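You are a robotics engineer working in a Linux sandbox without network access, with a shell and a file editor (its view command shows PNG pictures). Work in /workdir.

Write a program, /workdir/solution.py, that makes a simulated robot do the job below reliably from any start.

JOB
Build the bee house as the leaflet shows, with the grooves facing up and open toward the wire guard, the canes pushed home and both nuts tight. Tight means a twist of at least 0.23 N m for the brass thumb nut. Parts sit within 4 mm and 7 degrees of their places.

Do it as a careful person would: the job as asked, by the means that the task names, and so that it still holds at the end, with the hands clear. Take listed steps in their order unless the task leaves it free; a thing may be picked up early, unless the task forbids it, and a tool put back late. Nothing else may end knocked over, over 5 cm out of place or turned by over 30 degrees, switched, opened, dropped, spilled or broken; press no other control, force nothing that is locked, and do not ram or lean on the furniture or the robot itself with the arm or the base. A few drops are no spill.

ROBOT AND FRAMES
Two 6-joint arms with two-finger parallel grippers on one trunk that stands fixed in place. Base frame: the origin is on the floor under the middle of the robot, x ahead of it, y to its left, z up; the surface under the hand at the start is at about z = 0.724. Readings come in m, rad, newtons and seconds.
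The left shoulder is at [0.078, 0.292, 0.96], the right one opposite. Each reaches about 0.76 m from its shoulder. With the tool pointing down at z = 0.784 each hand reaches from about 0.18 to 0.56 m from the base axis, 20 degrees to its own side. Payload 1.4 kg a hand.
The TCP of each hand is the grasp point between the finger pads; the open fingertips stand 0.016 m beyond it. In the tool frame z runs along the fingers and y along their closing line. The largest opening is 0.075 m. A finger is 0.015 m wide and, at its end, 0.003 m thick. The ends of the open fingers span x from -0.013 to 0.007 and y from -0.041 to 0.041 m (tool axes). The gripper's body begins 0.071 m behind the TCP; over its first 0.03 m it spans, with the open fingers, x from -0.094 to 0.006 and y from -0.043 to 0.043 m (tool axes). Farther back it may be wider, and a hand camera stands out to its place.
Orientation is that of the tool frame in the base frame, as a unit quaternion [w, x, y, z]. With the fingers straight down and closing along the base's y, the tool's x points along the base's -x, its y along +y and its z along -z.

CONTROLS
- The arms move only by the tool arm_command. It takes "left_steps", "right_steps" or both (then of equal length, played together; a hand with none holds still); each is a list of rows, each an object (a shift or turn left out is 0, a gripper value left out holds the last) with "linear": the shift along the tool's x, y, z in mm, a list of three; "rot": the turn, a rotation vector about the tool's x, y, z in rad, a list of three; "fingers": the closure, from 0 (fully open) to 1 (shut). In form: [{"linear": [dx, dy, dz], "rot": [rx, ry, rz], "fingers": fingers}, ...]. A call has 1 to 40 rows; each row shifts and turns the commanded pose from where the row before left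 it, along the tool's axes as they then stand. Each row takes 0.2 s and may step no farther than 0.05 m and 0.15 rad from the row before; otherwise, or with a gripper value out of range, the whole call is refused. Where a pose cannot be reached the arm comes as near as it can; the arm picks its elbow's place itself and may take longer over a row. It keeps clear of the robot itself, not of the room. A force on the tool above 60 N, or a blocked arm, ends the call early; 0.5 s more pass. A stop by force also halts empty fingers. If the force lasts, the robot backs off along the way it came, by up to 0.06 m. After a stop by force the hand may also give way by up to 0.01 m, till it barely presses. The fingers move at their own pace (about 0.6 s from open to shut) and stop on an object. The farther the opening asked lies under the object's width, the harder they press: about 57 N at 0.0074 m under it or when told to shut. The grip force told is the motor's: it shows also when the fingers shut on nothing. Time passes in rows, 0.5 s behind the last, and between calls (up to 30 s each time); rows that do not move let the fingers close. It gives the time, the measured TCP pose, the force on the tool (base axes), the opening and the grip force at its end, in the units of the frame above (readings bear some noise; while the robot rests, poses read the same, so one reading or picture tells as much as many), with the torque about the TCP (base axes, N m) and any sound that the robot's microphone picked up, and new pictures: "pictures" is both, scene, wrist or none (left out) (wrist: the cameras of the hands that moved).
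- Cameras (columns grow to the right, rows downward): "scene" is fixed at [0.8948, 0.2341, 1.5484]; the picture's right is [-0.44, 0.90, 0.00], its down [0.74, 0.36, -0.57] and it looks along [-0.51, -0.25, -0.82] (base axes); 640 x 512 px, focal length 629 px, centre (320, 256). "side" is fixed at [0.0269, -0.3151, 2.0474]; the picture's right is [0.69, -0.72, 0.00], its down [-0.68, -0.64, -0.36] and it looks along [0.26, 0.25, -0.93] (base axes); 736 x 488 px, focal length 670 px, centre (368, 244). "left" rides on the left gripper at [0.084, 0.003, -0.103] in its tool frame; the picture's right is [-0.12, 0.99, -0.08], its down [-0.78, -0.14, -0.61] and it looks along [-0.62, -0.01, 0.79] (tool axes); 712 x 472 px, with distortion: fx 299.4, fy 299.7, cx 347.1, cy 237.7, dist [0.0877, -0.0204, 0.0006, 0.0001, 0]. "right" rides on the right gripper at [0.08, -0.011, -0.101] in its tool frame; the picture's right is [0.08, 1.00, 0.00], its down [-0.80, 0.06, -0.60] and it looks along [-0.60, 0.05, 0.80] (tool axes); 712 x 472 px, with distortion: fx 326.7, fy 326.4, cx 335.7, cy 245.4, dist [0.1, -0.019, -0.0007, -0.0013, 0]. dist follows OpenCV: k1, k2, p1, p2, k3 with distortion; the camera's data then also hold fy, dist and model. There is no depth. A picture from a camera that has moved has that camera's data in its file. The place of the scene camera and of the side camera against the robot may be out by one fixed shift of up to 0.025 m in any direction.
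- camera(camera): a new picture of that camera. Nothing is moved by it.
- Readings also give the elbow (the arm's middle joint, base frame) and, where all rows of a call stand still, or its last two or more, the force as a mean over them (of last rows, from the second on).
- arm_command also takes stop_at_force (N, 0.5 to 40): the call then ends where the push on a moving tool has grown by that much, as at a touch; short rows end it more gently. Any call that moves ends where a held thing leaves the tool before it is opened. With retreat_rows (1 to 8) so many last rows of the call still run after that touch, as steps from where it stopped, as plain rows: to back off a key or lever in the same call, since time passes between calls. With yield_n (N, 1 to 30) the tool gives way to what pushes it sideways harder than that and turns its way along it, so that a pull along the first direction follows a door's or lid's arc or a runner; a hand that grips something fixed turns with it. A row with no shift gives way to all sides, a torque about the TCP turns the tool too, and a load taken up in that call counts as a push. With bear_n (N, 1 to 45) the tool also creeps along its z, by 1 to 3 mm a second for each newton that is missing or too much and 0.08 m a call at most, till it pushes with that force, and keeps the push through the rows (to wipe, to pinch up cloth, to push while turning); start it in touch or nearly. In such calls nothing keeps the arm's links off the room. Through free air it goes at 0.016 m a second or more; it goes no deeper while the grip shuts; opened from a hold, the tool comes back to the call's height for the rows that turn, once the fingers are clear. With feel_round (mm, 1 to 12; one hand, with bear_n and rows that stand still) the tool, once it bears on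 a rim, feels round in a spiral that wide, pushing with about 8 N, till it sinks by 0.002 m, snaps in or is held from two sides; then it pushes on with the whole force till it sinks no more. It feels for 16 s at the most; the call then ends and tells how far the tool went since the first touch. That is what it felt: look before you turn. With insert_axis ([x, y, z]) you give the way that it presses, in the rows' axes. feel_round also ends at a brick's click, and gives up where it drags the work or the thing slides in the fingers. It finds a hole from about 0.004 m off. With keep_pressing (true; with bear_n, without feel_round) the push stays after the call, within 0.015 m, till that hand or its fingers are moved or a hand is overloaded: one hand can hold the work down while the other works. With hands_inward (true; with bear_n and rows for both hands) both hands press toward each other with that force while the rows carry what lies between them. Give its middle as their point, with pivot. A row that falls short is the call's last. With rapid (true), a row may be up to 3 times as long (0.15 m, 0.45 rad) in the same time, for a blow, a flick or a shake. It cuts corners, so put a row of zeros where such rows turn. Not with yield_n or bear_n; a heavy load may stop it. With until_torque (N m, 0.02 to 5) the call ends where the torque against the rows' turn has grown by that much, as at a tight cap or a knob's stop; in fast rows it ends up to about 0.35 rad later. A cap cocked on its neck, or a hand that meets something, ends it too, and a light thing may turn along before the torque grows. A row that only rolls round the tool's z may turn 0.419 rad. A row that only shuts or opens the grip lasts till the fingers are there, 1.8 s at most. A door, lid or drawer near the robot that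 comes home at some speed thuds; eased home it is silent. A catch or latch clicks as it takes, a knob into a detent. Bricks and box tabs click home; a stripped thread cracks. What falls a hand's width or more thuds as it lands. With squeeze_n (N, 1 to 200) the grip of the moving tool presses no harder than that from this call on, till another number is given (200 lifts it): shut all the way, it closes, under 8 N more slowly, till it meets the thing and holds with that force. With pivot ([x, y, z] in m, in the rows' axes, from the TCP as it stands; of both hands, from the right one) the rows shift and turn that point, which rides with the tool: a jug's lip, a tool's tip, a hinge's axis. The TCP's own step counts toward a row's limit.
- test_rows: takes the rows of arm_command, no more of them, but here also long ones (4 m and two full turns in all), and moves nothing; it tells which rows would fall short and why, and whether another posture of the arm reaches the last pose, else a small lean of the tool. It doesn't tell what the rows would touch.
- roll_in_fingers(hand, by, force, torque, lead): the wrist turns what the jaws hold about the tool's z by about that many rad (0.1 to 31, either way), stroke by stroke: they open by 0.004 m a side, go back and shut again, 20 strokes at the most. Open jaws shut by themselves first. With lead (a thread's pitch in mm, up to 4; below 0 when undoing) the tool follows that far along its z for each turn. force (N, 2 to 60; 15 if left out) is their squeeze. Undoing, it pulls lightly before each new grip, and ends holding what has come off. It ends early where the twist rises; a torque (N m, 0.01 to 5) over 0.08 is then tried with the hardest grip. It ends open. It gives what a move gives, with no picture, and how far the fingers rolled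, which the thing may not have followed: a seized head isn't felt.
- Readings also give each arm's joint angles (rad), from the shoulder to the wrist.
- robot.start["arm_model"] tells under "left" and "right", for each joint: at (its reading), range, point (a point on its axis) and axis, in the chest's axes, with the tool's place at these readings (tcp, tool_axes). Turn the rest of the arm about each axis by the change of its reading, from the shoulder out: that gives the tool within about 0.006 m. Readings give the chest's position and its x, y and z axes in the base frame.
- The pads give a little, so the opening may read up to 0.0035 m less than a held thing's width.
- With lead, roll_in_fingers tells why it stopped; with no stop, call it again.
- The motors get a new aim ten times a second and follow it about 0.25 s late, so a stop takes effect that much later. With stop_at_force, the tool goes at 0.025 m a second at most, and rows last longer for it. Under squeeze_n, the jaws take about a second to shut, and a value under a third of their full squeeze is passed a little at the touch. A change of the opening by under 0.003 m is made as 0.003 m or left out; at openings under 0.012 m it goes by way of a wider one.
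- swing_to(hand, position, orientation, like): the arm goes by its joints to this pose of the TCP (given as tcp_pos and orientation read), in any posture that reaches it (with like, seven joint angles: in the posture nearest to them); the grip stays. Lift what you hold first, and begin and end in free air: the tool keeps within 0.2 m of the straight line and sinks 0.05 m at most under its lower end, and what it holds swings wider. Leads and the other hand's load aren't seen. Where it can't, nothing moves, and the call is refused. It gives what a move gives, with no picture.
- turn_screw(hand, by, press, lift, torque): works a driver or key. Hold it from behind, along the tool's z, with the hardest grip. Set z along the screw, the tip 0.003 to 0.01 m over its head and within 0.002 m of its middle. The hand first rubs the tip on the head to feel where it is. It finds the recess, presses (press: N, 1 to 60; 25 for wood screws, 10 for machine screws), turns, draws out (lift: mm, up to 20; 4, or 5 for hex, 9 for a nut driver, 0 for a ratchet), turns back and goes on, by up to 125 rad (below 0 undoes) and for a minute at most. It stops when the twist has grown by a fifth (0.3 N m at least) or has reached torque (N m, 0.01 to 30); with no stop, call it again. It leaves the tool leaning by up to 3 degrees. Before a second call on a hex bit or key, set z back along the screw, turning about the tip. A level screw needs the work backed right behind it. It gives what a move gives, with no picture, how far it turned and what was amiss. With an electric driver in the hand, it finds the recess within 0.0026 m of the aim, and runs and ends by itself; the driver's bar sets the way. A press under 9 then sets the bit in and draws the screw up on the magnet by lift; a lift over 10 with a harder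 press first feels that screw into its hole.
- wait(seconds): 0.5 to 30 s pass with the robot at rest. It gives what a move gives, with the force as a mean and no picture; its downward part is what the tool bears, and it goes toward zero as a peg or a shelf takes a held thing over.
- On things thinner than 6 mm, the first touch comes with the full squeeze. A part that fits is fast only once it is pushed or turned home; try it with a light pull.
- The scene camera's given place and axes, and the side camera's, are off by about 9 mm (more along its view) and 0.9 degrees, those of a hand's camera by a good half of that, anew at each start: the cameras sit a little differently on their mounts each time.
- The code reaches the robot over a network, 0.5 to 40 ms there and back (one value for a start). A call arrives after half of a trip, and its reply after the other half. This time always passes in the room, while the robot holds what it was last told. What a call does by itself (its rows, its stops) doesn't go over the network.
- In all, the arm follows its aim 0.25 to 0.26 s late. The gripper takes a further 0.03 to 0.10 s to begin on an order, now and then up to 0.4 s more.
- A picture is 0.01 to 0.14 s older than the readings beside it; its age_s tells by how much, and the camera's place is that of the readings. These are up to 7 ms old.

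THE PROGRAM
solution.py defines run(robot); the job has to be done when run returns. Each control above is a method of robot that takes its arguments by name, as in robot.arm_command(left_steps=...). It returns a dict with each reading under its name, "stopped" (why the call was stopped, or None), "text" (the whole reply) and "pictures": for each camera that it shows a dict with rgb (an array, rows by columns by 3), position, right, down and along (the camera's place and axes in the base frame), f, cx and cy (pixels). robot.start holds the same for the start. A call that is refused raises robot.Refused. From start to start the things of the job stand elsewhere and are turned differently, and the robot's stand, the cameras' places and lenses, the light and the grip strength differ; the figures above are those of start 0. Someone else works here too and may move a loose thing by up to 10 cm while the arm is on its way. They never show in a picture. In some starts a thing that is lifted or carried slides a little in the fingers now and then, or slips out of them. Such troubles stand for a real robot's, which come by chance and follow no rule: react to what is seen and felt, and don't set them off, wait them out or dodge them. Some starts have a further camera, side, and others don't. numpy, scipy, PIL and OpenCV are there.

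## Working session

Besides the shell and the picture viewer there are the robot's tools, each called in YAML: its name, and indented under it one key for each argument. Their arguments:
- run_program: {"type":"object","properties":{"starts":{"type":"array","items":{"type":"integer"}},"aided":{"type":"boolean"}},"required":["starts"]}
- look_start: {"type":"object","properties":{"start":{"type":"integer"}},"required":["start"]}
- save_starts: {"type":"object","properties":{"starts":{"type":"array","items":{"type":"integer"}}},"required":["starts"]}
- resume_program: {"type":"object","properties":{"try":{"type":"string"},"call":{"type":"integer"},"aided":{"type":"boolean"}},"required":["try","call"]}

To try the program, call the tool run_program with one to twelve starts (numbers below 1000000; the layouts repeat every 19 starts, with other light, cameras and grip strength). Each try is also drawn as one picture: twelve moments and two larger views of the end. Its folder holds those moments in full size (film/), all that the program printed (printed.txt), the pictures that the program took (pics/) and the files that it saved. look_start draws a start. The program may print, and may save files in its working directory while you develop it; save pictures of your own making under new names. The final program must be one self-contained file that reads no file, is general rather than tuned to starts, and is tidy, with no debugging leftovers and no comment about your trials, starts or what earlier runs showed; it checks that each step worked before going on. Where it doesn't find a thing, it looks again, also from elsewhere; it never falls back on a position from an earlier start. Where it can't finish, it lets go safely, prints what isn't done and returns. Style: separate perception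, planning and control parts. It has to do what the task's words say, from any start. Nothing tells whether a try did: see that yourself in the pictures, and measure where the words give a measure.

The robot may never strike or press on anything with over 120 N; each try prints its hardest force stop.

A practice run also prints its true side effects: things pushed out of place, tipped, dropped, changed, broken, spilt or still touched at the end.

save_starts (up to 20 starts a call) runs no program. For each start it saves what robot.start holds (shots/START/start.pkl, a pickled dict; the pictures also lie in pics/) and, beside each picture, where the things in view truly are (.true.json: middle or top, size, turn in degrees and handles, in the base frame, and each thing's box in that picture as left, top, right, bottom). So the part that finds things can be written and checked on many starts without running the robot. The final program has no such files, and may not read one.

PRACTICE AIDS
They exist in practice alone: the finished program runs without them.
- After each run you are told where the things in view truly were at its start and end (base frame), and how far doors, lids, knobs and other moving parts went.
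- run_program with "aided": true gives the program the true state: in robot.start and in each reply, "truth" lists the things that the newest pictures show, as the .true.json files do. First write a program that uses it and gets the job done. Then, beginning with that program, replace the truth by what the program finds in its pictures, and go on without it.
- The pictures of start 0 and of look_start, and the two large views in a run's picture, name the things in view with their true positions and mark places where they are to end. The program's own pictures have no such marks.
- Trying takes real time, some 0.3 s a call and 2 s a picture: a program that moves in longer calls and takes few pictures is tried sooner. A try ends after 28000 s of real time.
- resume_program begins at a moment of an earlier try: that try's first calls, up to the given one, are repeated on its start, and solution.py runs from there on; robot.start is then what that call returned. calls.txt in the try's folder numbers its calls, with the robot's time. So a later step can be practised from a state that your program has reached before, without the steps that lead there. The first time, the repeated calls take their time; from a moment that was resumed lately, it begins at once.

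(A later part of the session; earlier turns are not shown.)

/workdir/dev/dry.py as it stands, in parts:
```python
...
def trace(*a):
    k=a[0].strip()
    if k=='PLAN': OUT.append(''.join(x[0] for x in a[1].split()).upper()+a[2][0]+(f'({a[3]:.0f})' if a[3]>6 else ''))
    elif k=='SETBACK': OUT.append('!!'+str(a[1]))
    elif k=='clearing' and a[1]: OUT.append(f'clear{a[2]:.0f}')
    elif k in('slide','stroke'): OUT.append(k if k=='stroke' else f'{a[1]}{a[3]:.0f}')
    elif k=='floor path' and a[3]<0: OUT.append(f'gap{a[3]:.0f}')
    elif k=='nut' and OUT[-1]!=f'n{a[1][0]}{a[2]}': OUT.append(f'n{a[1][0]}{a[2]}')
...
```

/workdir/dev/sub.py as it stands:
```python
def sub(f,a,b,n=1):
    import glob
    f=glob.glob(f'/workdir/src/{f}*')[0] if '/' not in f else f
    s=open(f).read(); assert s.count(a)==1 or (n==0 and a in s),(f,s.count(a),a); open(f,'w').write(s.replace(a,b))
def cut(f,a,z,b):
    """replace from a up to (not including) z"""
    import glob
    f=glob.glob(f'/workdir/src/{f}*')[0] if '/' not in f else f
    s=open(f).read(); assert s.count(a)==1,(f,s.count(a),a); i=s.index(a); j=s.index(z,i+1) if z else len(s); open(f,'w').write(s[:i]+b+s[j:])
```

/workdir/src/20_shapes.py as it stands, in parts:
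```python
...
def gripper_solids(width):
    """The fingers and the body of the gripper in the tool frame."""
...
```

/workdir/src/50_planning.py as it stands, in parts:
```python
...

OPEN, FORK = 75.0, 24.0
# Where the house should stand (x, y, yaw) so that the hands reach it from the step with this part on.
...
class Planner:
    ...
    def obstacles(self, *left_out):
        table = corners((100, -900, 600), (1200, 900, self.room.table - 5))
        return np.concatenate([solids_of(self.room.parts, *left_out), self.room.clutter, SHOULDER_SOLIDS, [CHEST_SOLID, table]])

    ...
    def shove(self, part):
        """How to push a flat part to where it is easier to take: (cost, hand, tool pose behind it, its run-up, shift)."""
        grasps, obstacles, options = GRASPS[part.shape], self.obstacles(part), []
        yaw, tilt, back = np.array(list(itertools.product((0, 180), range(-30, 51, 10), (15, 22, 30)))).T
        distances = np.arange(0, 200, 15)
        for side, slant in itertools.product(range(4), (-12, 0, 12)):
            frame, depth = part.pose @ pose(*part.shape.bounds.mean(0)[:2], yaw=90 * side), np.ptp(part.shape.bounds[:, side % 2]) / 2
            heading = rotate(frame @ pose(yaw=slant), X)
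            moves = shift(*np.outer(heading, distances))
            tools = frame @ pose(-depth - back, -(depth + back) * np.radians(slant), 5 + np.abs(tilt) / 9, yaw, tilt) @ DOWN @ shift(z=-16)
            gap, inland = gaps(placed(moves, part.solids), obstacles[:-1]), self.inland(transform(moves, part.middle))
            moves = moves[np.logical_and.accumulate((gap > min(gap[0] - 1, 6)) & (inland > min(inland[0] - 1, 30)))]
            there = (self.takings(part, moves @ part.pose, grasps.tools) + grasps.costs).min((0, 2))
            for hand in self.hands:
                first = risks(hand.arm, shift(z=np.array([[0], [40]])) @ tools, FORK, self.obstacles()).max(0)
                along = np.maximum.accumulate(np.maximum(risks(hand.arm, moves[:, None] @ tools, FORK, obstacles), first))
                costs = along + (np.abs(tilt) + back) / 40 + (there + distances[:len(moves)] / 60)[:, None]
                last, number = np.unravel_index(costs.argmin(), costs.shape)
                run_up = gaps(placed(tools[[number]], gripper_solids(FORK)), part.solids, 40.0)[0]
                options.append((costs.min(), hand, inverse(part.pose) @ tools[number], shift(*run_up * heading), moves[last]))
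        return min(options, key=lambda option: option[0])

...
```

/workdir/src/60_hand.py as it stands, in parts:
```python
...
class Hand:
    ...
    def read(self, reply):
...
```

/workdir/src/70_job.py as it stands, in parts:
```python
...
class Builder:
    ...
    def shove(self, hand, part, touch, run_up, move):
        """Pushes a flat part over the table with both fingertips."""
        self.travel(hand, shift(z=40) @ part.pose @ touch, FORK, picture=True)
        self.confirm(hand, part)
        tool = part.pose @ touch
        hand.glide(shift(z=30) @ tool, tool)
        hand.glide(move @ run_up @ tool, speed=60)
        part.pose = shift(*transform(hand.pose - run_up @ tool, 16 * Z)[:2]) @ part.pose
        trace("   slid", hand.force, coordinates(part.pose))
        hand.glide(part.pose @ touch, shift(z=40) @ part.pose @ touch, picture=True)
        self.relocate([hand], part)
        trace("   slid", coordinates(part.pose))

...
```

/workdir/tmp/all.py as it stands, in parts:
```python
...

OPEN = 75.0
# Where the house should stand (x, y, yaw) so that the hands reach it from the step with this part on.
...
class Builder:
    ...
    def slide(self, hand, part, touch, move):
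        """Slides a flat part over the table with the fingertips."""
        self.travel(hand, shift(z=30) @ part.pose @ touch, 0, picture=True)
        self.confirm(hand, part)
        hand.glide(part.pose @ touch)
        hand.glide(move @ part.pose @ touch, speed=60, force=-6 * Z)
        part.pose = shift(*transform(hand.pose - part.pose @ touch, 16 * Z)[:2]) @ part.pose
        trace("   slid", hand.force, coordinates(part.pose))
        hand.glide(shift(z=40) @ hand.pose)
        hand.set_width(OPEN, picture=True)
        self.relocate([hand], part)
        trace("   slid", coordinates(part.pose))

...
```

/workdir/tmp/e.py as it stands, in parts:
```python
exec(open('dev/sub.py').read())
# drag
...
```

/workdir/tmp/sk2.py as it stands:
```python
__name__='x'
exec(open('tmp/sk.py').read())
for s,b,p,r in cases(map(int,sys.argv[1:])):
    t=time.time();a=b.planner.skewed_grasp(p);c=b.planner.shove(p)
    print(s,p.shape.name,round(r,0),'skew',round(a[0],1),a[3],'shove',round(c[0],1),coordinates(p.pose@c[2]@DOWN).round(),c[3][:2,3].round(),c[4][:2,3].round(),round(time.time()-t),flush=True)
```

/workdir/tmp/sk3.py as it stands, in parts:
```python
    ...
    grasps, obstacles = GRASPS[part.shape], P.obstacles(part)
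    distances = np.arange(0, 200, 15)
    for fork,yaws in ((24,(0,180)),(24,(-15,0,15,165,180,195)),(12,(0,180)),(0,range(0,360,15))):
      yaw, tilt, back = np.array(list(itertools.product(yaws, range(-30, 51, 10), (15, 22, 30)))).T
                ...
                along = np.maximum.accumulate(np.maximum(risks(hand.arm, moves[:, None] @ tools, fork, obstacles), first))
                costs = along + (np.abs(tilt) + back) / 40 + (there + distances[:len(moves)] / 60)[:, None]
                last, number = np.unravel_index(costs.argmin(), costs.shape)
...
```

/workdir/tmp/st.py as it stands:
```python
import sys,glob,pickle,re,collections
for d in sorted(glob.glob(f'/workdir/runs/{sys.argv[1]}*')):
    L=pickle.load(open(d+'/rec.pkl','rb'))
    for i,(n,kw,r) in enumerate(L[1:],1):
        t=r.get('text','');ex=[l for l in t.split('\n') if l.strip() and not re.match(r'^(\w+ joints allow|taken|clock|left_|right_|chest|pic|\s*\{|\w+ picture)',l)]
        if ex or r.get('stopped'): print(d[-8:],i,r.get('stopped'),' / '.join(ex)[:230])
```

```bash
cd /workdir && cat > tmp/ed.py <<'E'
exec(open('dev/sub.py').read())
sub('50','OPEN, FORK = 75.0, 24.0','OPEN = 75.0')
sub('50','itertools.product((0, 180), range(-30, 51, 10), (15, 22, 30))','itertools.product(range(0, 360, 15), range(-30, 51, 10), (16, 24))')
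sub('50','@ tools, FORK, self.obstacles()).max(0)','@ tools, 0, self.obstacles()).max(0)')
sub('50','@ tools, FORK, obstacles), first))','@ tools, 0, obstacles), first))')
sub('50','''                costs = along + (np.abs(tilt) + back) / 40 + (there''','''                costs = along + awkward + (there''')
sub('50','''        distances = np.arange(0, 200, 15)
''','''        distances, awkward = np.arange(0, 140, 15), (np.abs(tilt) + back) / 40 + np.abs(np.cos(np.radians(yaw)))
''')
sub('50','gripper_solids(FORK)','gripper_solids(0)')
sub('70','touch, FORK, picture','touch, 0, picture')
sub('70','over the table with both fingertips','over the table with the shut fingers')
E
python3 tmp/ed.py; grep -n FORK src/*; ./py tmp/sk2.py 9 11 15 6 0 3 16; ./mk e12
```

```text
9 pale tray inf skew inf -28 shove 4.6 [ 249. -329.  743.  -96.    0.    0.] [ 1. 10.] [ 9. 89.] 5
11 pale tray 16.0 skew 3.7 -28 shove 3.1 [ 227. -296.  745.  -64.  -20.    0.] [3. 9.] [10. 28.] 5
11 dark tray inf skew inf -28 shove 8.0 [ 544. -408.  744.  -57.   10.    0.] [-15.  -1.] [-60.  -3.] 5
15 pale tray 9.0 skew 1.3 14 shove 1.8 [ 243. -310.  748.   55.    0.   -0.] [ 4. -8.] [ 14. -27.] 5
15 dark tray inf skew 1.4 14 shove 14.2 [ 149. -449.  750. -128.  -20.   -0.] [ 6. -7.] [ 10. -11.] 4
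6 cane block inf skew 4.2 -28 shove 12.7 [668. 364. 739.   3.  40.   0.] [-2. -0.] [-45.  -2.] 1
0 dark tray inf skew 4.8 -28 shove 2.7 [ 251. -409.  748. -112.    0.   -0.] [6. 8.] [25. 37.] 4
3 pale tray inf skew 1.5 -14 shove 4.4 [ 231. -398.  750.  -84.    0.   -0.] [7. 5.] [12.  9.] 2
16 dark tray inf skew 2.7 28 shove 4.6 [ 212. -259.  747.   76.  -20.    0.] [ 3. -9.] [ 35. -99.] 5
2434 solution.py
```

resume_program:
  try: "052_start85"
  call: 66

```text
start 85: the program ran to its end; ended at 211 s after 4 calls; force stops 0; side effects: none; picture: runs/054_start85/film.png
truly, at the start (base frame, m): bee house floor middle [0.424, -0.13, 0.78], turned -97.0 degrees; pale nest tray middle [0.259, -0.292, 0.725], turned -96.0 degrees; pale nest tray middle [0.265, 0.044, 0.725], turned -95.0 degrees; pale nest tray middle [0.247, -0.161, 0.725], turned 101.0 degrees; dark nest tray middle [0.256, 0.113, 0.725], turned -94.0 degrees; dark nest tray middle [0.232, -0.502, 0.725], turned 18.0 degrees; dark nest tray middle [0.249, -0.032, 0.725], turned 73.0 degrees; cane block middle [0.279, -0.387, 0.729], turned 160.0 degrees; cane block middle [0.242, 0.201, 0.729], turned -96.0 degrees; bamboo cane middle [0.471, 0.281, 0.729], turned -94.0 degrees; bamboo cane middle [0.468, 0.249, 0.729], turned -94.0 degrees; bamboo cane middle [0.466, 0.216, 0.729], turned -94.0 degrees; bamboo cane middle [0.464, 0.184, 0.729], turned -94.0 degrees; short wall middle [0.43, -0.268, 0.768], turned -4.0 degrees; long wall middle [0.428, -0.296, 0.768], turned -4.0 degrees; short wall middle [0.426, -0.324, 0.768], turned -4.0 degrees
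truly, at the end (base frame, m): bee house floor middle [0.424, -0.13, 0.78], turned -97.0 degrees; pale nest tray middle [0.271, -0.206, 0.725], turned -97.0 degrees; pale nest tray middle [0.431, -0.097, 0.751], turned -97.0 degrees; pale nest tray middle [0.432, -0.096, 0.767], turned -97.0 degrees; dark nest tray middle [0.424, -0.165, 0.767], turned -96.0 degrees; dark nest tray middle [0.232, -0.502, 0.725], turned 18.0 degrees; dark nest tray middle [0.423, -0.165, 0.751], turned -96.0 degrees; cane block middle [0.279, -0.387, 0.729], turned 160.0 degrees; cane block middle [0.242, 0.201, 0.729], turned -96.0 degrees; bamboo cane middle [0.471, 0.281, 0.729], turned -94.0 degrees; bamboo cane middle [0.468, 0.249, 0.729], turned -94.0 degrees; bamboo cane middle [0.466, 0.216, 0.729], turned -94.0 degrees; bamboo cane middle [0.464, 0.184, 0.729], turned -94.0 degrees; short wall middle [0.43, -0.268, 0.768], turned -4.0 degrees; long wall middle [0.428, -0.296, 0.768], turned -4.0 degrees; short wall middle [0.426, -0.324, 0.768], turned -4.0 degrees
real 19 in calls 14 calls 5
```

```bash
cd /workdir && ./mk full && time ./dry 9 6 16 15
```

```text
2430 solution.py
6 OK 323 54s PTl DTr PTl DTr DTl(7) PTr(9) PTl CBl(7) CBl(inf) pick4 CBr stroke @408,5,9 Clx4 stroke @381,-3,2 SWrx3 WGr LWr Rl Nlx2 nr31 nl31 nr31
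9 OK 352 127s DTr PTr DTr PTr(9) PTr DTr(15) DTr PTl(inf) shove6 PTr(9) PTr CBr CBl(9) CBr stroke @373,-122,-4 Clx3 Cl(7) stroke @378,-136,-12 SWrx3 WGr LWr Rr Nl(7) Nr Nl(8) Nr nr30
15 OK 328 93s DTr PTl PTr DTl(9) DTr PTr(20) pick1 DTl(inf) pick1 CBl CBl(8) CBr stroke @426,-113,-6 Clx4 stroke @371,-106,-9 SWrx3 WGr LWr Rr Nl(6) Nl(7) Nr nr30
16 OK 343 103s PTl DTl(9) DTr PTl DTl(11) PTr(10) pick2 PTr DTl(inf) pick3 DTr CBl(9) CBr CBl(10) CBl @399,-91,5 Clx4 stroke @373,-87,-10 SWrx3 WGr LWr Rr Nl Nl(7) Nr nr31
real	3m41.577s
user	6m5.287s
sys	0m8.341s
```

run_program:
  starts: [104,111,106,101]

```text
start 104: the program ran to its end; ended at 1354 s after 475 calls; force stops 0; side effects: none; picture: runs/055_start104/film.png
truly, at the start (base frame, m): bee house floor middle [0.424, -0.13, 0.78], turned -97.0 degrees; pale nest tray middle [0.259, -0.292, 0.725], turned -96.0 degrees; pale nest tray middle [0.265, 0.044, 0.725], turned -95.0 degrees; pale nest tray middle [0.247, -0.161, 0.725], turned 101.0 degrees; dark nest tray middle [0.256, 0.113, 0.725], turned -94.0 degrees; dark nest tray middle [0.232, -0.502, 0.725], turned 18.0 degrees; dark nest tray middle [0.249, -0.032, 0.725], turned 73.0 degrees; cane block middle [0.279, -0.387, 0.729], turned 160.0 degrees; cane block middle [0.242, 0.201, 0.729], turned -96.0 degrees; bamboo cane middle [0.471, 0.281, 0.729], turned -94.0 degrees; bamboo cane middle [0.468, 0.249, 0.729], turned -94.0 degrees; bamboo cane middle [0.466, 0.216, 0.729], turned -94.0 degrees; bamboo cane middle [0.464, 0.184, 0.729], turned -94.0 degrees; short wall middle [0.43, -0.268, 0.768], turned -4.0 degrees; long wall middle [0.428, -0.296, 0.768], turned -4.0 degrees; short wall middle [0.426, -0.324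, 0.768], turned -4.0 degrees
truly, at the end (base frame, m): bee house floor middle [0.382, -0.124, 0.78], turned -99.0 degrees; pale nest tray middle [0.39, -0.091, 0.783], turned -100.0 degrees; pale nest tray middle [0.391, -0.091, 0.751], turned -99.0 degrees; pale nest tray middle [0.391, -0.091, 0.767], turned -99.0 degrees; dark nest tray middle [0.38, -0.158, 0.751], turned -98.0 degrees; dark nest tray middle [0.38, -0.158, 0.783], turned -99.0 degrees; dark nest tray middle [0.38, -0.159, 0.767], turned -99.0 degrees; cane block middle [0.38, -0.159, 0.803], turned -97.0 degrees; cane block middle [0.391, -0.091, 0.803], turned -100.0 degrees; bamboo cane middle [0.369, -0.17, 0.802], turned -97.0 degrees; bamboo cane middle [0.387, -0.078, 0.802], turned -100.0 degrees; short wall middle [0.375, -0.193, 0.774], turned -9.0 degrees; long wall middle [0.443, -0.134, 0.774], turned 81.0 degrees; short wall middle [0.396, -0.056, 0.774], turned -9.0 degrees; wire guard middle [0.322, -0.115, 0.774], turned 81.0 degrees; short wall middle [0.385, -0.125, 0.774], turned -9.0 degrees
The bee house is built and both nuts are tight.
real 2729 in calls 2508 calls 476

start 111: the program ran to its end; ended at 1428 s after 535 calls; force stops 0; side effects: none; picture: runs/055_start111/film.png
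truly, at the start (base frame, m): bee house floor middle [0.42, -0.089, 0.785], turned -85.0 degrees; pale nest tray middle [0.3, -0.166, 0.73], turned -173.0 degrees; pale nest tray middle [0.225, -0.429, 0.73], turned 152.0 degrees; pale nest tray middle [0.269, -0.009, 0.73], turned 122.0 degrees; dark nest tray middle [0.211, -0.126, 0.73], turned 143.0 degrees; dark nest tray middle [0.232, 0.305, 0.73], turned -136.0 degrees; dark nest tray middle [0.235, -0.3, 0.73], turned -58.0 degrees; cane block middle [0.211, 0.15, 0.734], turned -80.0 degrees; cane block middle [0.228, 0.063, 0.734], turned -81.0 degrees; bamboo cane middle [0.428, 0.32, 0.734], turned -90.0 degrees; bamboo cane middle [0.428, 0.289, 0.734], turned -90.0 degrees; bamboo cane middle [0.428, 0.256, 0.734], turned -90.0 degrees; bamboo cane middle [0.428, 0.224, 0.734], turned -90.0 degrees; short wall middle [0.424, -0.23, 0.773], turned 0.0 degrees; long wall middle [0.424, -0.258, 0.773], turned 0.0 degrees; short wall middle [0.424, -0.286, 0.773], turned 0.0 degrees
truly, at the end (base frame, m): bee house floor middle [0.381, -0.065, 0.785], turned -92.0 degrees; pale nest tray middle [0.385, -0.031, 0.756], turned -92.0 degrees; pale nest tray middle [0.385, -0.031, 0.788], turned -93.0 degrees; pale nest tray middle [0.386, -0.031, 0.772], turned -93.0 degrees; dark nest tray middle [0.384, -0.1, 0.772], turned -92.0 degrees; dark nest tray middle [0.384, -0.099, 0.756], turned -92.0 degrees; dark nest tray middle [0.384, -0.1, 0.788], turned -92.0 degrees; cane block middle [0.386, -0.031, 0.808], turned -93.0 degrees; cane block middle [0.384, -0.099, 0.808], turned -91.0 degrees; bamboo cane middle [0.378, -0.088, 0.808], turned -90.0 degrees; bamboo cane middle [0.378, -0.112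, 0.808], turned -91.0 degrees; bamboo cane middle [0.378, -0.018, 0.807], turned -93.0 degrees; short wall middle [0.385, -0.065, 0.779], turned -2.0 degrees; long wall middle [0.443, -0.067, 0.779], turned 88.0 degrees; short wall middle [0.387, 0.004, 0.779], turned -2.0 degrees; wire guard middle [0.321, -0.063, 0.779], turned 88.0 degrees
The bee house is built and both nuts are tight.
real 2961 in calls 2758 calls 536

start 106: the program ran to its end; ended at 456 s after 128 calls; force stops 0; side effects: none; picture: runs/055_start106/film.png
truly, at the start (base frame, m): bee house floor middle [0.438, -0.113, 0.782], turned -92.0 degrees; pale nest tray middle [0.35, 0.197, 0.727], turned 114.0 degrees; pale nest tray middle [0.247, -0.257, 0.727], turned -108.0 degrees; pale nest tray middle [0.243, -0.392, 0.727], turned -65.0 degrees; dark nest tray middle [0.262, 0.112, 0.727], turned -90.0 degrees; dark nest tray middle [0.483, -0.415, 0.727], turned 93.0 degrees; dark nest tray middle [0.289, -0.151, 0.727], turned -131.0 degrees; cane block middle [0.257, -0.038, 0.731], turned -115.0 degrees; cane block middle [0.315, 0.042, 0.731], turned 109.0 degrees; bamboo cane middle [0.48, 0.292, 0.73], turned -92.0 degrees; bamboo cane middle [0.479, 0.261, 0.73], turned -92.0 degrees; bamboo cane middle [0.478, 0.228, 0.73], turned -92.0 degrees; bamboo cane middle [0.477, 0.196, 0.73], turned -92.0 degrees; short wall middle [0.456, -0.257, 0.77], turned -2.0 degrees; long wall middle [0.455, -0.285, 0.77], turned -2.0 degrees; short wall middle [0.454, -0.313, 0.77], turned -2.0 degrees
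truly, at the end (base frame, m): bee house floor middle [0.438, -0.113, 0.782], turned -92.0 degrees; pale nest tray middle [0.441, -0.078, 0.753], turned -91.0 degrees; pale nest tray middle [0.442, -0.078, 0.785], turned -92.0 degrees; pale nest tray middle [0.442, -0.079, 0.769], turned -91.0 degrees; dark nest tray middle [0.44, -0.147, 0.769], turned -91.0 degrees; dark nest tray middle [0.483, -0.415, 0.727], turned 93.0 degrees; dark nest tray middle [0.44, -0.147, 0.753], turned -91.0 degrees; cane block middle [0.257, -0.038, 0.731], turned -115.0 degrees; cane block middle [0.315, 0.042, 0.731], turned 109.0 degrees; bamboo cane middle [0.48, 0.292, 0.73], turned -92.0 degrees; bamboo cane middle [0.479, 0.261, 0.73], turned -92.0 degrees; bamboo cane middle [0.478, 0.228, 0.73], turned -92.0 degrees; bamboo cane middle [0.477, 0.196, 0.73], turned -92.0 degrees; short wall middle [0.456, -0.257, 0.77], turned -2.0 degrees; long wall middle [0.455, -0.285, 0.77], turned -2.0 degrees; short wall middle [0.454, -0.313, 0.77], turned -2.0 degrees
Stopped because the dark tray is out of reach. Not done: fitting a dark tray, fitting a cane block, fitting a cane, fitting a short wall, fitting a long wall, fitting a wire guard, fitting a roof, fitting a nut, tightening the nuts.
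real 680 in calls 459 calls 129

start 101: the program ran to its end; ended at 1671 s after 561 calls; force stops 0; side effects: none; picture: runs/055_start101/film.png
truly, at the start (base frame, m): bee house floor middle [0.522, 0.023, 0.778], turned -71.0 degrees; pale nest tray middle [0.371, -0.38, 0.723], turned 68.0 degrees; pale nest tray middle [0.334, -0.137, 0.723], turned -100.0 degrees; pale nest tray middle [0.373, -0.062, 0.723], turned -86.0 degrees; dark nest tray middle [0.356, 0.044, 0.723], turned 24.0 degrees; dark nest tray middle [0.33, 0.343, 0.723], turned 105.0 degrees; dark nest tray middle [0.359, -0.26, 0.723], turned -91.0 degrees; cane block middle [0.325, 0.183, 0.727], turned 106.0 degrees; cane block middle [0.632, 0.351, 0.727], turned -178.0 degrees; bamboo cane middle [0.466, 0.451, 0.727], turned -82.0 degrees; bamboo cane middle [0.47, 0.421, 0.727], turned -82.0 degrees; bamboo cane middle [0.475, 0.387, 0.727], turned -82.0 degrees; bamboo cane middle [0.49, 0.358, 0.727], turned -82.0 degrees; short wall middle [0.54, -0.093, 0.766], turned 8.0 degrees; long wall middle [0.552, -0.177, 0.766], turned -172.0 degrees; short wall middle [0.548, -0.149, 0.766], turned 8.0 degrees
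truly, at the end (base frame, m): bee house floor middle [0.376, 0.016, 0.778], turned -85.0 degrees; pale nest tray middle [0.376, 0.051, 0.781], turned -86.0 degrees; pale nest tray middle [0.376, 0.05, 0.749], turned -85.0 degrees; pale nest tray middle [0.376, 0.05, 0.765], turned -85.0 degrees; dark nest tray middle [0.382, -0.019, 0.749], turned -85.0 degrees; dark nest tray middle [0.382, -0.018, 0.781], turned -84.0 degrees; dark nest tray middle [0.382, -0.019, 0.765], turned -85.0 degrees; cane block middle [0.376, 0.05, 0.801], turned -85.0 degrees; cane block middle [0.382, -0.018, 0.801], turned -84.0 degrees; bamboo cane middle [0.369, 0.061, 0.801], turned -85.0 degrees; bamboo cane middle [0.371, -0.007, 0.801], turned -84.0 degrees; bamboo cane middle [0.371, 0.037, 0.801], turned -85.0 degrees; bamboo cane middle [0.374, -0.031, 0.801], turned -83.0 degrees; short wall middle [0.373, 0.085, 0.772], turned 5.0 degrees; long wall middle [0.437, 0.022, 0.772], turned -85.0 degrees; short wall middle [0.379, 0.016, 0.772], turned 5.0 degrees
The bee house is built and both nuts are tight.
real 3535 in calls 3372 calls 562
```

```bash
cd /workdir; ./sm 055; ./tr 055_start106 | tail -50; python3 tmp/st.py 055
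```

```text
055_start101 | 8:PTl f1 f1 | 21:DTr f1 f1 | 34:PTl f1 f1 | 47:DTr f2 f1 | 64:DTl(8) f1 f1 | 77:PTr(9) | 86:PTl f2 f1 | 103:CBl(8) | 111:CBl f1 f1 | 123:CBl(inf) pick | 132:CBr f1 f1 | 145:drag | 153:Cl f1 P | 167:Cl f1 P | 180:Cl f1 P | 193:Cl f1 P | 207:drag | 216:SWr f1 P | 231:SWr f1 P | 246:SWr f1 | 258:WGr f1 | 269:LWr(6) f1 P | 284:Rl f3 | 306:Nl f1 | 320:Nl f1 406:N14=0.53 
   !!464 the left hand was held up 
   !!469 the left hand was held up 538:N26=0.51 
   !!551 the right hand was held up 557:N3=0.40
055_start104 | 8:DTr f1 f1 | 20:PTr f1 f1 | 32:DTr f1 f1 | 44:PTl(5) f1 f1 | 57:PTl(inf) shove | 61:PTr f1 f1 | 74:DTl(inf) pick | 83:DTr f1 f1 | 96:CBr f2 f1 | 112:CBl(9) | 120:CBr f1 f1 | 133:Cl f1 P | 148:Cl f1 P | 163:Cl f1 P | 178:Cl f1 P | 193:drag | 202:SWr f1 | 213:SWr f1 | 224:SWr f1 | 235:WGr f1 | 246:LWr(5) f1 | 257:Rr f1 | 271:Nl(9) 
   !!275 the nut has been moved | 275:Nl(10) | 284:Nr f2 | 304:Nl(8) | 312:Nr f1 383:N9=0.17 390:N1=0.42 442:N8=0.03 457:N1=0.09 464:N1=0.40 471:N1=0.37
055_start106 | 20:DTr f1 f1 | 32:PTl(9) | 41:PTr f1 f1 | 54:DTr f1 f1 | 66:PTr(9) | 74:PTr f5 f1 | 102:PTr(22) shove | 106:PTr(9) | 115:PTr f1 f1 | 127:DTl(inf) 
   !!127 the dark tray is out of reach | 127:DTl(inf) 
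   !!127 the dark tray is out of reach | 127:DTl(inf) 
   !!127 the dark tray is out of reach | 127:DTl(inf) 
   !!127 the dark tray is out of reach | 127:DTl(inf) 
   !!127 the dark tray is out of reach | 127:DTl(inf) 
   !!127 the dark tray is out of reach | 127:DTl(inf) 
   !!127 the dark tray is out of reach | 127:DTl(inf) 
   !!127 the dark tray is out of reach
055_start111 | 8:PTl f1 f1 | 21:DTl(10) | 29:DTr f1 f1 | 42:PTl f1 f1 | 55:DTl(11) f1 f1 | 68:PTr(9) f1 f1 | 81:DTr(26) pick | 89:DTr f1 f1 | 101:CBr(9) | 109:CBr f2 f1 | 125:CBl(9) | 133:CBr f1 f1 | 146:drag | 155:Cl f1 P | 170:Cl f1 P | 185:Cl f1 P | 200:Cl f1 P | 215:drag | 224:SWr f1 | 235:SWr f1 | 246:SWr f1 | 257:WGr f1 | 268:LWr(6) f1 | 279:Rl(7) | 288:Rr f2 | 308:Nl f1 | 323:Nl(7) | 331:Nr f2 398:N7=0.02 413:N1=0.05 428:N1=0.10 442:N1=0.52 494:N8=0.02 509:N1=-0.03 523:N1=0.49 531:N1=0.37
106     worth 1372.77
106     look r [-0.26 0.70 -1.5] *paay:0.95/238 daay:0.08/140 wack:0.74/56 flor:0.66/45 loll:0.49/36
106    slid [247.6 -230.7 722.1 -23.1 -0.01 -0.01]
106 PLAN pale tray right 8.75 [247.6 -230.7 -23.1] [2.3 -0.00 -15.0]
107     trim r [0.21 0.07 0.47] [-0.11 0.05 0.23]
107     worth 1355.60
107     look r [-0.36 -0.49 -0.78] *paay:0.94/234 daay:0.03/18 flor:0.87/73 wack:0.76/49 daay:0.82/38
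108    at grip [-0.36 0.31 -0.08]
109    width 44.00
111     trim l [0.47 1.1 -0.95] [0.31 -0.41 -0.06]
112     trim r [0.91 0.38 -0.71] [0.03 0.16 -0.18]
112     worth 1194.38
112     look r [-0.04 -0.92 -0.16] *paay:0.88/218 daay:0.12/249 flor:0.93/86 daay:0.91/66 wack:0.78/54
115     worth 1987.51
115     look r [-0.12 -0.33 -0.69] *paay:0.92/235 daay:0.12/257 flor:0.93/83 daay:0.92/84 loll:0.62/41
115 PLAN pale tray right 0.88 [286.9 -235.1 82.1] [-3.1 -0.00 20.0]
116     trim r [0.88 -1.0 0.85] [0.14 -0.16 -0.14]
116     worth 2626.21
116     look r [-0.89 0.39 -0.72] *paay:0.85/248 daay:0.21/128 flor:0.87/174 daay:0.89/191 loll:0.63/42
117    at grip [0.70 1.6 0.27]
118    width 44.00
120     trim r [-0.36 1.3 0.10] [-0.25 -0.01 -0.14]
120     worth 2740.30
120     look r [0.24 -0.08 -0.09] *paay:0.80/232 *flor:0.86/245 daay:0.17/132 daay:0.87/277 roof:0.83/296
120    hover [-0.06 0.42 -0.50 0.60 0.00 0.20] grasp [-3.9 -0.23 20.1 -0.30 20.1 0.21]
121     trim r [-0.82 -0.27 -0.13] [0.23 0.18 -0.15]
122    fed 0 0.58 [-0.69 0.31 0.00] [0.20 0.40 0.00]
123     trim r [0.41 -0.68 0.87] [-0.20 0.14 0.05]
124    fed 0 1.30 [-0.32 -0.44 0.00] [-0.40 -0.30 -0.10]
125    release -0.50 0.37 [-0.04 0.29 0.00] [-0.60 0.20 -0.50]
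127     worth 3273.90
127     look r [0.27 0.38 -0.26] *flor:0.87/293 *paay:0.84/223 daay:0.17/143 daay:0.88/283 roof:0.84/327
127    placed 0.84 [-0.55 0.21 0.56 -0.01 -0.14 -0.14]
127 PLAN dark tray left inf [425.5 -225.8 178.8] [-31.5 -0.00 -30.0]
127 SETBACK the dark tray is out of reach
127 PLAN dark tray left inf [425.5 -225.8 178.8] [-31.5 -0.00 -30.0]
127 SETBACK the dark tray is out of reach
127 PLAN dark tray left inf [425.5 -225.8 178.8] [-31.5 -0.00 -30.0]
127 SETBACK the dark tray is out of reach
127 PLAN dark tray left inf [425.5 -225.8 178.8] [-31.5 -0.00 -30.0]
127 SETBACK the dark tray is out of reach
127 PLAN dark tray left inf [425.5 -225.8 178.8] [-31.5 -0.00 -30.0]
127 SETBACK the dark tray is out of reach
127 PLAN dark tray left inf [425.5 -225.8 178.8] [-31.5 -0.00 -30.0]
127 SETBACK the dark tray is out of reach
127 PLAN dark tray left inf [425.5 -225.8 178.8] [-31.5 -0.00 -30.0]
127 SETBACK the dark tray is out of reach
127 PLAN dark tray left inf [425.5 -225.8 178.8] [-31.5 -0.00 -30.0]
127 SETBACK the dark tray is out of reach
128     trim r [0.37 -0.40 0.45] [0.46 -0.67 0.10]
start101 464 stopped in row 25 (left hand): the held thing left the tool; the commanded pose is now the measured one stopped in row 25 (left hand): the held thing left the tool; the commanded pose is now the measured one
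start101 469 stopped in row 15 (left hand): the held thing left the tool; the commanded pose is now the measured one stopped in row 15 (left hand): the held thing left the tool; the commanded pose is now the measured one
start101 551 stopped in row 27 (right hand): the held thing left the tool; the commanded pose is now the measured one stopped in row 27 (right hand): the held thing left the tool; the commanded pose is now the measured one
```

```bash
cd /workdir && cat src/40_room.py; ./tr 055_start106 | head -60
```

```text
# =============================================================================
# Perception: the things on the table
# =============================================================================

KIT = {FLOOR: 1, LOADED_RACK: 1, STAND: 1, ROOF: 1, PALE_TRAY: 3, BLOCK: 2, DARK_TRAY: 3, CANE: 4, NUT: 2}
PROOF = {PALE_TRAY: 0.6, STAND: 0.6, BLOCK: 0.5, FLOOR: 0.42, LOADED_RACK: 0.42, ROOF: 0.42, NUT: 0.42}
LOOK_ALIKE = {PALE_TRAY: DARK_TRAY, DARK_TRAY: PALE_TRAY}
# How far a thing may be from where it is thought to be (mm and degrees, in its own frame).
IN_HAND, NUT_IN_HAND, SLID_IN_HAND = (2.5, 1.2, 2, 0.7, 3, 1), (1.5, 1.5, 2, 0.1, 0.1, 0.1), (3, 1.2, 6, 0.7, 8, 1)
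IN_SLOT, IN_SEAT = (0.7, 0.4, 0.5, 1.5, 0.4, 0.4), (0.5, 0.5, 0.5, 0.7, 0.7, 0.7)
ON_TABLE, ON_THREAD = (1.5, 1.5, 0.4, 0.2, 0.2, 1), (0.3, 0.3, 1.5, 0, 0, 0)
NUDGED, PUSHED, TUMBLED = (3, 3, 0, 0, 0, 2), (8, 8, 0, 0, 0, 7), (3, 3, 3, 7, 7, 4)
CAMERA_SHIFT, CAMERA_DRIFT = (3, 3, 3, 0, 0, 0), (2, 2, 2, 0.5, 0.5, 0.5)


def view_worth(part, view, hiders):
    """How much of a part a view shows, and how closely."""
    edges = visible_edges(part, view, hiders)
    return np.sum(edges["length"] * edges["weight"] * (200 / norm(edges["point"] - view.eye)) ** 1.5)


def brightness(part, view):
    """How bright a part's middle line is against the whole picture."""
    line = transform(part.pose, np.outer(np.linspace(-0.9, 0.9, 21), X * part.shape.bounds[1, 0]))
    return np.median(sample(view.colours, view.project(line))[:, 0]) / np.median(view.colours[view.clear > 0, 0])


def bore_evidence(block, view, hiders):
    """How strongly a view tells that a block's bores are in its front end rather than in its back."""
    evidence = 0.0
    for end in (-1, 1):
        grid = [(51 * end, y + dy, BORE_Z + dz) for y in (-BORE_Y, 0, BORE_Y) for dy in (-2, 0, 2) for dz in (0, 2, 4)]
        points = transform(block.pose, grid)
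        sight = view.eye - points[13]
        size = 12 * view.focal * end * dot(sight, block.pose[:3, 0]) / dot(sight, sight)
        if size > 4 and view.shows(points, hiders).all():
            left, middle, right = sample(view.colours, view.project(points))[:, 0].reshape(3, -1).mean(1) + 5
            evidence -= end * min(size - 3, 9) * np.clip((0.8 - max(left, right) / middle) / 0.12, -1, 1)
    return evidence


def mesh_evidence(wall, views, hiders):
    """How much fine detail the views show on a wall's faces."""
    details = [np.zeros(1)]
    for view in views:
        side = np.sign(transform(inverse(wall.pose), view.eye)[1])
        points = transform(wall.pose, [(x, 4 * side, z) for x in range(-56, 57, 4) for z in range(30, 77, 3)])
        shown = view.shows(points, hiders) & (np.abs(unit(view.eye - points) @ wall.pose[:3, 1]) > 0.2)
        details.append(norm(sample(edge_field(view.colours), view.project(points))[shown, :2]))
    return np.concatenate(details).mean()


class Room:
    """The table's height, the parts on it and the obstacles round them."""

    LOW, HIGH = np.array([120.0, -680.0]), np.array([840.0, 560.0])

    def __init__(self, views):
        self.table, self.parts, self.sightings, self.astray = 720.0, [], {}, set()
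        calibration = Calibration(views)
        for shape in (FLOOR, LOADED_RACK, STAND, ROOF, PALE_TRAY, BLOCK, DARK_TRAY):
            right_end = min([self.HIGH[1]] + [part.middle[1] for part in self.parts if shape is STAND])
            self.detect(shape, views, KIT[shape], high=(self.HIGH[0], right_end))
            self.table = np.median([part.pose[2, 3] for part in self.parts] or [self.table])
        flat = [part for part in self.parts if part.shape is not STAND]
        if len(flat) >= 3:
            calibration.level([(part.pose[:3, 3], self.sightings[part]) for part in flat])
            self.table = calibration.table
        for part in self.parts:
            x, y, _, yaw = coordinates(part.pose)[:4]
            part.pose = pose(x, y, self.table, yaw)
            Fit([part], self.sightings[part], self.parts, {part: (3, 3, 1, 0.2, 0.2, 2)}, (3, 2, 1, 0.5))
        for shape in (CANE, NUT):
            self.detect(shape, views, KIT[shape])
        self.resolve(self.parts, views)
        if self.all(CANE):
            middle = np.mean([cane.middle for cane in self.all(CANE)], 0)
            self.parts.append(Part(CANE_RACK, pose(*middle[:2], self.table, coordinates(self.all(CANE)[0].pose)[3])))
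        self.clutter = self.columns(calibration.points[np.bincount(calibration.point_of, calibration.misfit < 1) >= 3])

    def all(self, shape):
        return [part for part in self.parts if part.shape is shape]

    def loose(self, shape):
        return [part for part in self.all(shape) if part.parent not in self.all(FLOOR)]

    def family(self, part):
        return [other for other in self.parts if part in (other, other.parent)]

    def missing(self):
        """The shapes of which the kit has more than the room."""
        shapes = [LOADED_RACK if part.shape is WALL_RACK else part.shape for part in self.parts] + [STAND]
        return [shape for shape, count in KIT.items() if shapes.count(shape) < count]

    def hiders(self, part):
        return face_planes(solids_of(self.parts, part))

    def resolve(self, parts, views):
        """Reads from the views what the outlines of newly found parts leave open."""
        for part in list(parts):
            if part.shape is BLOCK:
                self.orient(part, views)
            elif part.shape is LOADED_RACK:
                self.unload(part, views)

    def orient(self, block, views):
        """Turns a block's model round if the views so far show its bores at the other end."""
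        block.direction_proof += sum(bore_evidence(block, view, self.hiders(block)) for view in views)
        if block.direction_proof < 0:
            block.local, block.direction_proof = block.local @ BLOCK.half_turn, -block.direction_proof

    def unload(self, rack, views):
        """Splits the loaded rack into the rack and its five walls."""
        rack.shape = WALL_RACK
        walls = [Part(shape, rack.pose @ shift(0, y, RACK_BOTTOM))
                 for y, shape in zip(RACK_SLOTS, itertools.cycle((SHORT_WALL, LONG_WALL)))]
        self.parts += walls
        for wall in walls:
            wall.attach(rack)
        trace("mesh", np.array([mesh_evidence(wall, views, self.hiders(wall)) for wall in walls[1::2]]))
        max(walls[1::2], key=lambda wall: mesh_evidence(wall, views, self.hiders(wall))).shape = GUARD

    def columns(self, points):
        """Solids under the points that stand above the table and belong to no known part."""
        above = (points[:, 2] > self.table + 25) & (points[:, 2] < self.table + 400) & (points[:, 0] > 200)
        points = points[above & ~np.any([part.covers(points, 12) for part in self.parts], 0) & (points[:, 0] < 900)]
        points = points[(norm(points[:, None] - points) < 60).sum(1) >= 3]
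        cells = np.round(points[:, :2] / [30, 120])
        groups = [points[(cells == cell).all(1)] for cell in np.unique(cells, axis=0)]
        return np.reshape([corners((*group.min(0)[:2] - (3, 30), self.table), group.max(0) + (40, 30, 10))
                           for group in groups], (-1, 8, 3))

    def detect(self, shape, views, count, low=LOW, high=HIGH):
        """Searches the views for so many more parts of a shape; they join the room."""
        height = self.table + (CANE_HEIGHT - 2 if shape is CANE else 0)
        known = [part for part in self.parts if part.shape is not CANE_RACK]
        hiders, qualities, tries = face_planes(solids_of(known)), {}, 0
        for x, y, yaw, _ in EdgeMap(views, height + shape.level, low, high).search(shape):
            sure = [part for part, quality in qualities.items() if quality > 0.68]
            if len(sure) == count or tries > 2 * count + 3:
                break
            guess = Part(shape, pose(x, y, height, yaw))
            if not guess.overlaps(known + sure):
                best = sorted(views, key=lambda view: -view_worth(guess, view, hiders))[:5]
                quality, part = self.identify(guess, best)
                tries += 1
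                if shape is CANE:
                    quality *= min(1.0, brightness(part, best[0]) / 1.15) ** 2
                if part.shape is shape and quality > PROOF.get(shape, 0.55):
                    qualities[part], self.sightings[part] = quality, best
        found = []
        for part in sorted(qualities, key=qualities.get, reverse=True):
            if len(found) < count and not part.overlaps(found):
                found.append(part)
        self.parts += found
        trace("detect", shape.name, len(found), np.array(sorted(qualities.values())[::-1]))
        return found

    def detect_fallen(self, shape, views, low, high):
        """Searches some views for one more part that may lie on any face or lean on other things."""
        known, evidence = face_planes(solids_of(self.parts)), {}

        def free(frame):
            return ((known[..., :3] @ Part(shape, frame).middle + known[..., 3]).max(1) > 2).all()

        for face, rest in enumerate(shape.rests):
            outline, lifts = (lying(shape, rest), [0]) if face else (shape, [0, 8, 16, 24])
            places = [(score, pose(x, y, height, yaw)) for height in self.table + np.array(lifts)
                      for x, y, yaw, score in EdgeMap(views, height + outline.level, low, high).search(outline)[:40]]
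            frames = [frame for _, frame in sorted(places, key=lambda place: -place[0]) if free(frame @ rest)]
            turns = [np.eye(4)] + [shape.half_turn] * (outline.symmetry == 1)
            for frame, turn in itertools.product(frames[:2 * len(lifts) + 1], turns):
                part = Part(shape, frame @ turn @ rest)
                seek(part, [part], views, self.parts, TUMBLED)
                fit = Fit([part], views, self.parts, {part: TUMBLED}, (3, 2, 1, 0.5))
                if fit.quality(part) > 0.66 and free(part.pose) and part.solids[..., 2].min() > self.table - 3.5:
                    near = [other for other in self.parts if other.covers(part.middle[None], 60).any()]
                    gain = self.support(near + [part], views) - self.support(near, views)
                    evidence[part] = min(gain, self.support([part], views))
                    trace("   candidate", fit.quality(part), fit.seen[part], evidence[part], coordinates(part.pose))
        found = [part for part in sorted(evidence, key=evidence.get)[-1:] if evidence[part] > norm(shape.bounds[1]) / 3]
        for part in found:
            x, y, z, yaw = coordinates(part.pose)[:4]
            trace("detect fallen", shape.name, evidence[part], coordinates(part.pose), self.table)
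            if part.pose[2, 2] > 0.9993 and abs(z - self.table) < 2.5:
                part.pose = pose(x, y, (z + self.table) / 2, yaw)
        self.parts += found
        return found

    def support(self, parts, views):
        """How many more of the edges of some parts the views confirm than they would by chance."""
        fit = Fit(parts, views, self.parts + parts, {views[0]: np.full(6, 0.01)}, (0.5,))
        return sum(fit.found[part] - 0.6 * fit.seen[part] for part in parts)

    def identify(self, guess, views):
        """The best fit near a guess, also turned round or of the shape that looks alike, with its quality."""
        shapes = [guess.shape] + ([LOOK_ALIKE[guess.shape]] if guess.shape in LOOK_ALIKE else [])
        turns = [np.eye(4)] + [guess.shape.half_turn] * (guess.shape.symmetry == 1 and guess.shape not in (BLOCK, STAND))
        parts = [Part(shape, guess.pose @ turn) for shape in shapes for turn in turns]
        fits = [Fit([part], views, self.parts, {part: (5, 5, 4, 0.6, 0.6, 3)}, (5, 3, 2, 1, 0.5)) for part in parts]
        return max(((fit.quality(part), part) for fit, part in zip(fits, parts)), key=lambda pair: pair[0])

    def looseness(self, part):
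        if part.parent in self.parts:
            return IN_SLOT if part.shape in WALLS else IN_SEAT
        if part.parent:
            return NUT_IN_HAND if part.shape is NUT else IN_HAND
        return ON_TABLE

    def base(self, part):
        return part.parent if part.parent in self.parts else part

    def observe(self, views, doubts):
        """Brings fresh views and the parts in them into agreement; some parts may be farther off, by their doubts.

        A thing on the table that the views do not confirm keeps its pose, and is sought more widely next time.
        """
        priors = {item: item.local for item in self.parts + views}
        held = [part for part in self.parts if part.parent in views]
        resting = [part for part in self.parts if not self.base(part).parent and part.shape is not CANE_RACK]
        shown, sighted = [], []
        for view in views:
            worth = {part: view_worth(part, view, self.hiders(part)) for part in resting}
            best = [part for part in sorted(worth, key=worth.get, reverse=True)[:7] if worth[part] > 25]
            marks = [part for part in best if self.base(part) not in self.astray]
            witnessed = len(views) > 1 and any(part.parent is view for part in held)
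            trace("    worth", sum(map(worth.get, marks)))
            if sum(map(worth.get, marks)) > (650 if witnessed else 150):
                seek(view, marks, [view], self.parts, CAMERA_SHIFT)
                sighted.append(view)
            shown += best
        doubts = ({part: self.looseness(part) for part in held} | doubts
                  | {part: PUSHED for part in map(self.base, shown) if part in self.astray})
        for part, spreads in doubts.items():
            family = [part] + [child for child in shown if child.parent is part]
            placed_by_witness = part in held and sighted and part.parent not in sighted
            seek(part, family, [part.parent] if placed_by_witness else sighted or views, self.parts, spreads)
            if placed_by_witness:
                seek(part.parent, family, sighted, self.parts, CAMERA_SHIFT)
        parts = list(dict.fromkeys([*doubts, *shown]))
        bases = list(dict.fromkeys(map(self.base, parts)))
        spreads = {part: np.maximum(self.looseness(part), doubts.get(part, 0)) for part in parts + bases}
        fit = Fit(parts, views, self.parts, spreads | dict.fromkeys(views, CAMERA_DRIFT), (2.5, 1.5, 1, 0.5, 0.5), priors)
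        unconfirmed = {part for part in bases if not part.parent and fit.quality(part, unseen=1.0) < 0.5}
        self.astray = self.astray - set(bases) | unconfirmed
        for part in spreads:
            if self.base(part) in unconfirmed:
                part.local = priors[part]
            elif part in self.loose(BLOCK) and fit.quality(part) > 0.6:
                self.orient(part, views)
        return fit
8 detect floor 1 [0.86]
8 detect loaded wall rack 1 [0.75]
8 detect leaflet stand 1 [0.94]
8 detect roof 1 [0.87]
8 detect pale tray 3 [0.83 0.82 0.78]
8 detect cane block 2 [0.89 0.88]
8 detect dark tray 2 [0.90 0.85]
8 detect cane 4 [0.81 0.80 0.76 0.71]
8 detect nut 2 [0.72 0.72]
8 mesh [0.43 0.62]
9     trim l [0.37 -0.60 0.87] [0.12 0.04 0.01]
9     worth 2442.19
9     look l [1.2 0.14 -0.48] flor:0.83/583 roof:0.82/168 cack:0.86/154 daay:0.86/220 cack:0.89/133
10     trim l [-0.73 -0.56 -0.53] [-0.09 0.04 0.27]
10     worth 2276.03
10     look l [1.0 -0.37 -0.60] flor:0.83/541 roof:0.88/332 daay:0.85/283 cack:0.89/130 cack:0.86/135
11     trim l [1.5 -0.63 -1.5] [-0.41 0.11 -0.25]
11     worth 1795.55
11     look l [-1.8 -0.85 -0.65] flor:0.95/346 roof:0.87/316 daay:0.84/320 cack:0.84/126 cack:0.86/136
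11 detect dark tray 0 []
12     trim l [-0.23 2.9 0.99] [-0.36 0.22 -0.44]
12     worth 2667.34
12     look l [0.15 -0.91 -0.13] flor:0.84/520 roof:0.87/369 daay:0.87/318 cack:0.85/144 daay:0.79/156
12 detect dark tray 0 []
13     trim r [0.40 -1.4 -1.1] [0.02 0.12 -0.17]
13     worth 2846.32
13     look r [-1.00 2.0 -0.94] flor:0.92/571 daay:0.88/342 shll:0.81/69 loll:0.89/79 cack:0.90/156
13 detect dark tray 0 []
14     trim l [0.51 -1.8 0.12] [-0.28 -0.12 0.30]
14     worth 2296.64
14     look l [0.97 -0.22 -0.31] daay:0.84/339 flor:0.83/297 daay:0.87/319 cack:0.85/148 paay:0.78/199
14 detect dark tray 0 []
16     trim r [-1.0 1.5 1.2] [0.24 0.09 0.19]
16     worth 2878.67
16     look r [0.00 0.89 0.22] flor:0.84/507 daay:0.87/343 roof:0.78/249 daay:0.47/253 cack:0.86/135
16 detect dark tray 0 []
17     trim l [-1.1 1.8 -2.6] [-0.18 0.60 0.08]
17     worth 1009.28
17     look l [0.41 -1.3 0.91] roof:0.79/247 flor:0.82/322
17 detect dark tray 0 []
18     trim r [0.11 -0.60 -0.57] [-0.02 0.25 -0.22]
18     worth 62.55
18     look r [0.05 0.39 0.25] roof:0.32/28
18 detect dark tray 0 []
19     trim l [-0.15 -0.19 -0.90] [-0.07 -0.02 0.01]
19     worth 1233.52
19     look l [0.54 -0.91 -0.36] roof:0.86/242 daay:0.87/316 flor:0.78/405 paay:0.81/231 cane:0.67/65
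19 detect dark tray 0 []
20     trim r [-0.31 -0.43 -0.84] [0.08 -0.29 0.06]
20     worth 3010.20
20     look r [-0.55 1.7 -0.63] flor:0.86/614 wird:0.70/165 loll:0.89/114 paay:0.87/237 shll:0.86/86
20 detect dark tray 1 [0.56]
20 PLAN dark tray right 1.91 [279.3 -149.3 -40.7] [0.00 -0.00 0.00]
21     trim r [-1.8 0.15 -1.3] [0.12 0.16 0.18]
21     worth 4040.66
21     look r [-0.42 -0.43 -0.66] *daay:0.90/347 flor:0.88/275 paay:0.78/233 daay:0.14/199 paay:0.76/161
22    at grip [0.06 -1.9 1.0]
23    width 44.00
25     trim r [0.92 0.09 -0.81] [-0.10 -0.02 -0.09]
25     worth 2765.85
```

```bash
cd /workdir && python3 - <<'E'
import glob,re,collections
D=collections.defaultdict(list);G=collections.defaultdict(list)
for f in glob.glob('runs/0[3-5]*/trace.txt'):
    for l in open(f):
        m=re.match(r'(\d+) detect ([a-z ]+) (\d) \[(.*)\]',l)
        if m:
            q=[float(x) for x in m[4].split()];n=int(m[3])
            D[m[2],m[1]=='8']+=[(x,f.split('/')[1][:3]+'_'+f.split('start')[1].split('/')[0]) for x in q[:n]];G[m[2],m[1]=='8']+=q[n:]
for k in sorted(D): print(k,len(D[k]),sorted(D[k])[:7],'| rest',sorted(G[k])[::-1][:6])
E
```

```text
('cane', True) 128 [(0.62, '050_65'), (0.62, '051_84'), (0.66, '050_61'), (0.66, '051_84'), (0.66, '051_84'), (0.68, '050_61'), (0.7, '047_1')] | rest [0.66, 0.62, 0.62]
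('cane block', False) 2 [(0.8, '044_2'), (0.87, '046_6')] | rest []
('cane block', True) 62 [(0.74, '044_11'), (0.75, '055_104'), (0.8, '044_11'), (0.82, '043_2'), (0.82, '044_2'), (0.82, '047_1'), (0.83, '047_1')] | rest []
('dark tray', False) 4 [(0.56, '055_106'), (0.81, '044_11'), (0.86, '046_10'), (0.91, '044_11')] | rest []
('dark tray', True) 92 [(0.59, '044_11'), (0.74, '047_1'), (0.74, '052_85'), (0.76, '046_13'), (0.76, '050_62'), (0.76, '055_104'), (0.77, '047_12')] | rest []
('floor', False) 6 [(0.47, '044_4'), (0.62, '044_4'), (0.69, '046_10'), (0.7, '043_5'), (0.74, '046_10'), (0.75, '044_5')] | rest []
('floor', True) 32 [(0.79, '044_5'), (0.81, '043_2'), (0.81, '043_5'), (0.82, '044_2'), (0.83, '047_1'), (0.84, '046_6'), (0.84, '047_12')] | rest []
('leaflet stand', True) 32 [(0.81, '050_65'), (0.92, '044_5'), (0.93, '044_2'), (0.93, '047_1'), (0.94, '043_2'), (0.94, '043_3'), (0.94, '046_6')] | rest []
('loaded wall rack', True) 32 [(0.7, '043_2'), (0.73, '044_2'), (0.75, '043_3'), (0.75, '047_1'), (0.75, '055_106'), (0.76, '043_5'), (0.76, '044_5')] | rest []
('long wall', False) 0 [] | rest []
('nut', False) 0 [] | rest []
('nut', True) 62 [(0.67, '050_62'), (0.69, '044_11'), (0.69, '046_10'), (0.69, '052_83'), (0.7, '055_104'), (0.71, '043_0'), (0.72, '055_106')] | rest []
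('pale tray', False) 5 [(0.76, '044_5'), (0.79, '044_5'), (0.81, '043_2'), (0.82, '047_1'), (0.9, '047_4')] | rest []
('pale tray', True) 95 [(0.77, '043_5'), (0.77, '044_5'), (0.78, '050_62'), (0.78, '055_106'), (0.79, '047_1'), (0.81, '047_1'), (0.81, '047_12')] | rest []
('roof', True) 32 [(0.84, '043_0'), (0.84, '047_1'), (0.84, '052_83'), (0.85, '043_2'), (0.85, '044_2'), (0.85, '052_82'), (0.86, '043_3')] | rest []
('wire guard', False) 0 [] | rest []
```

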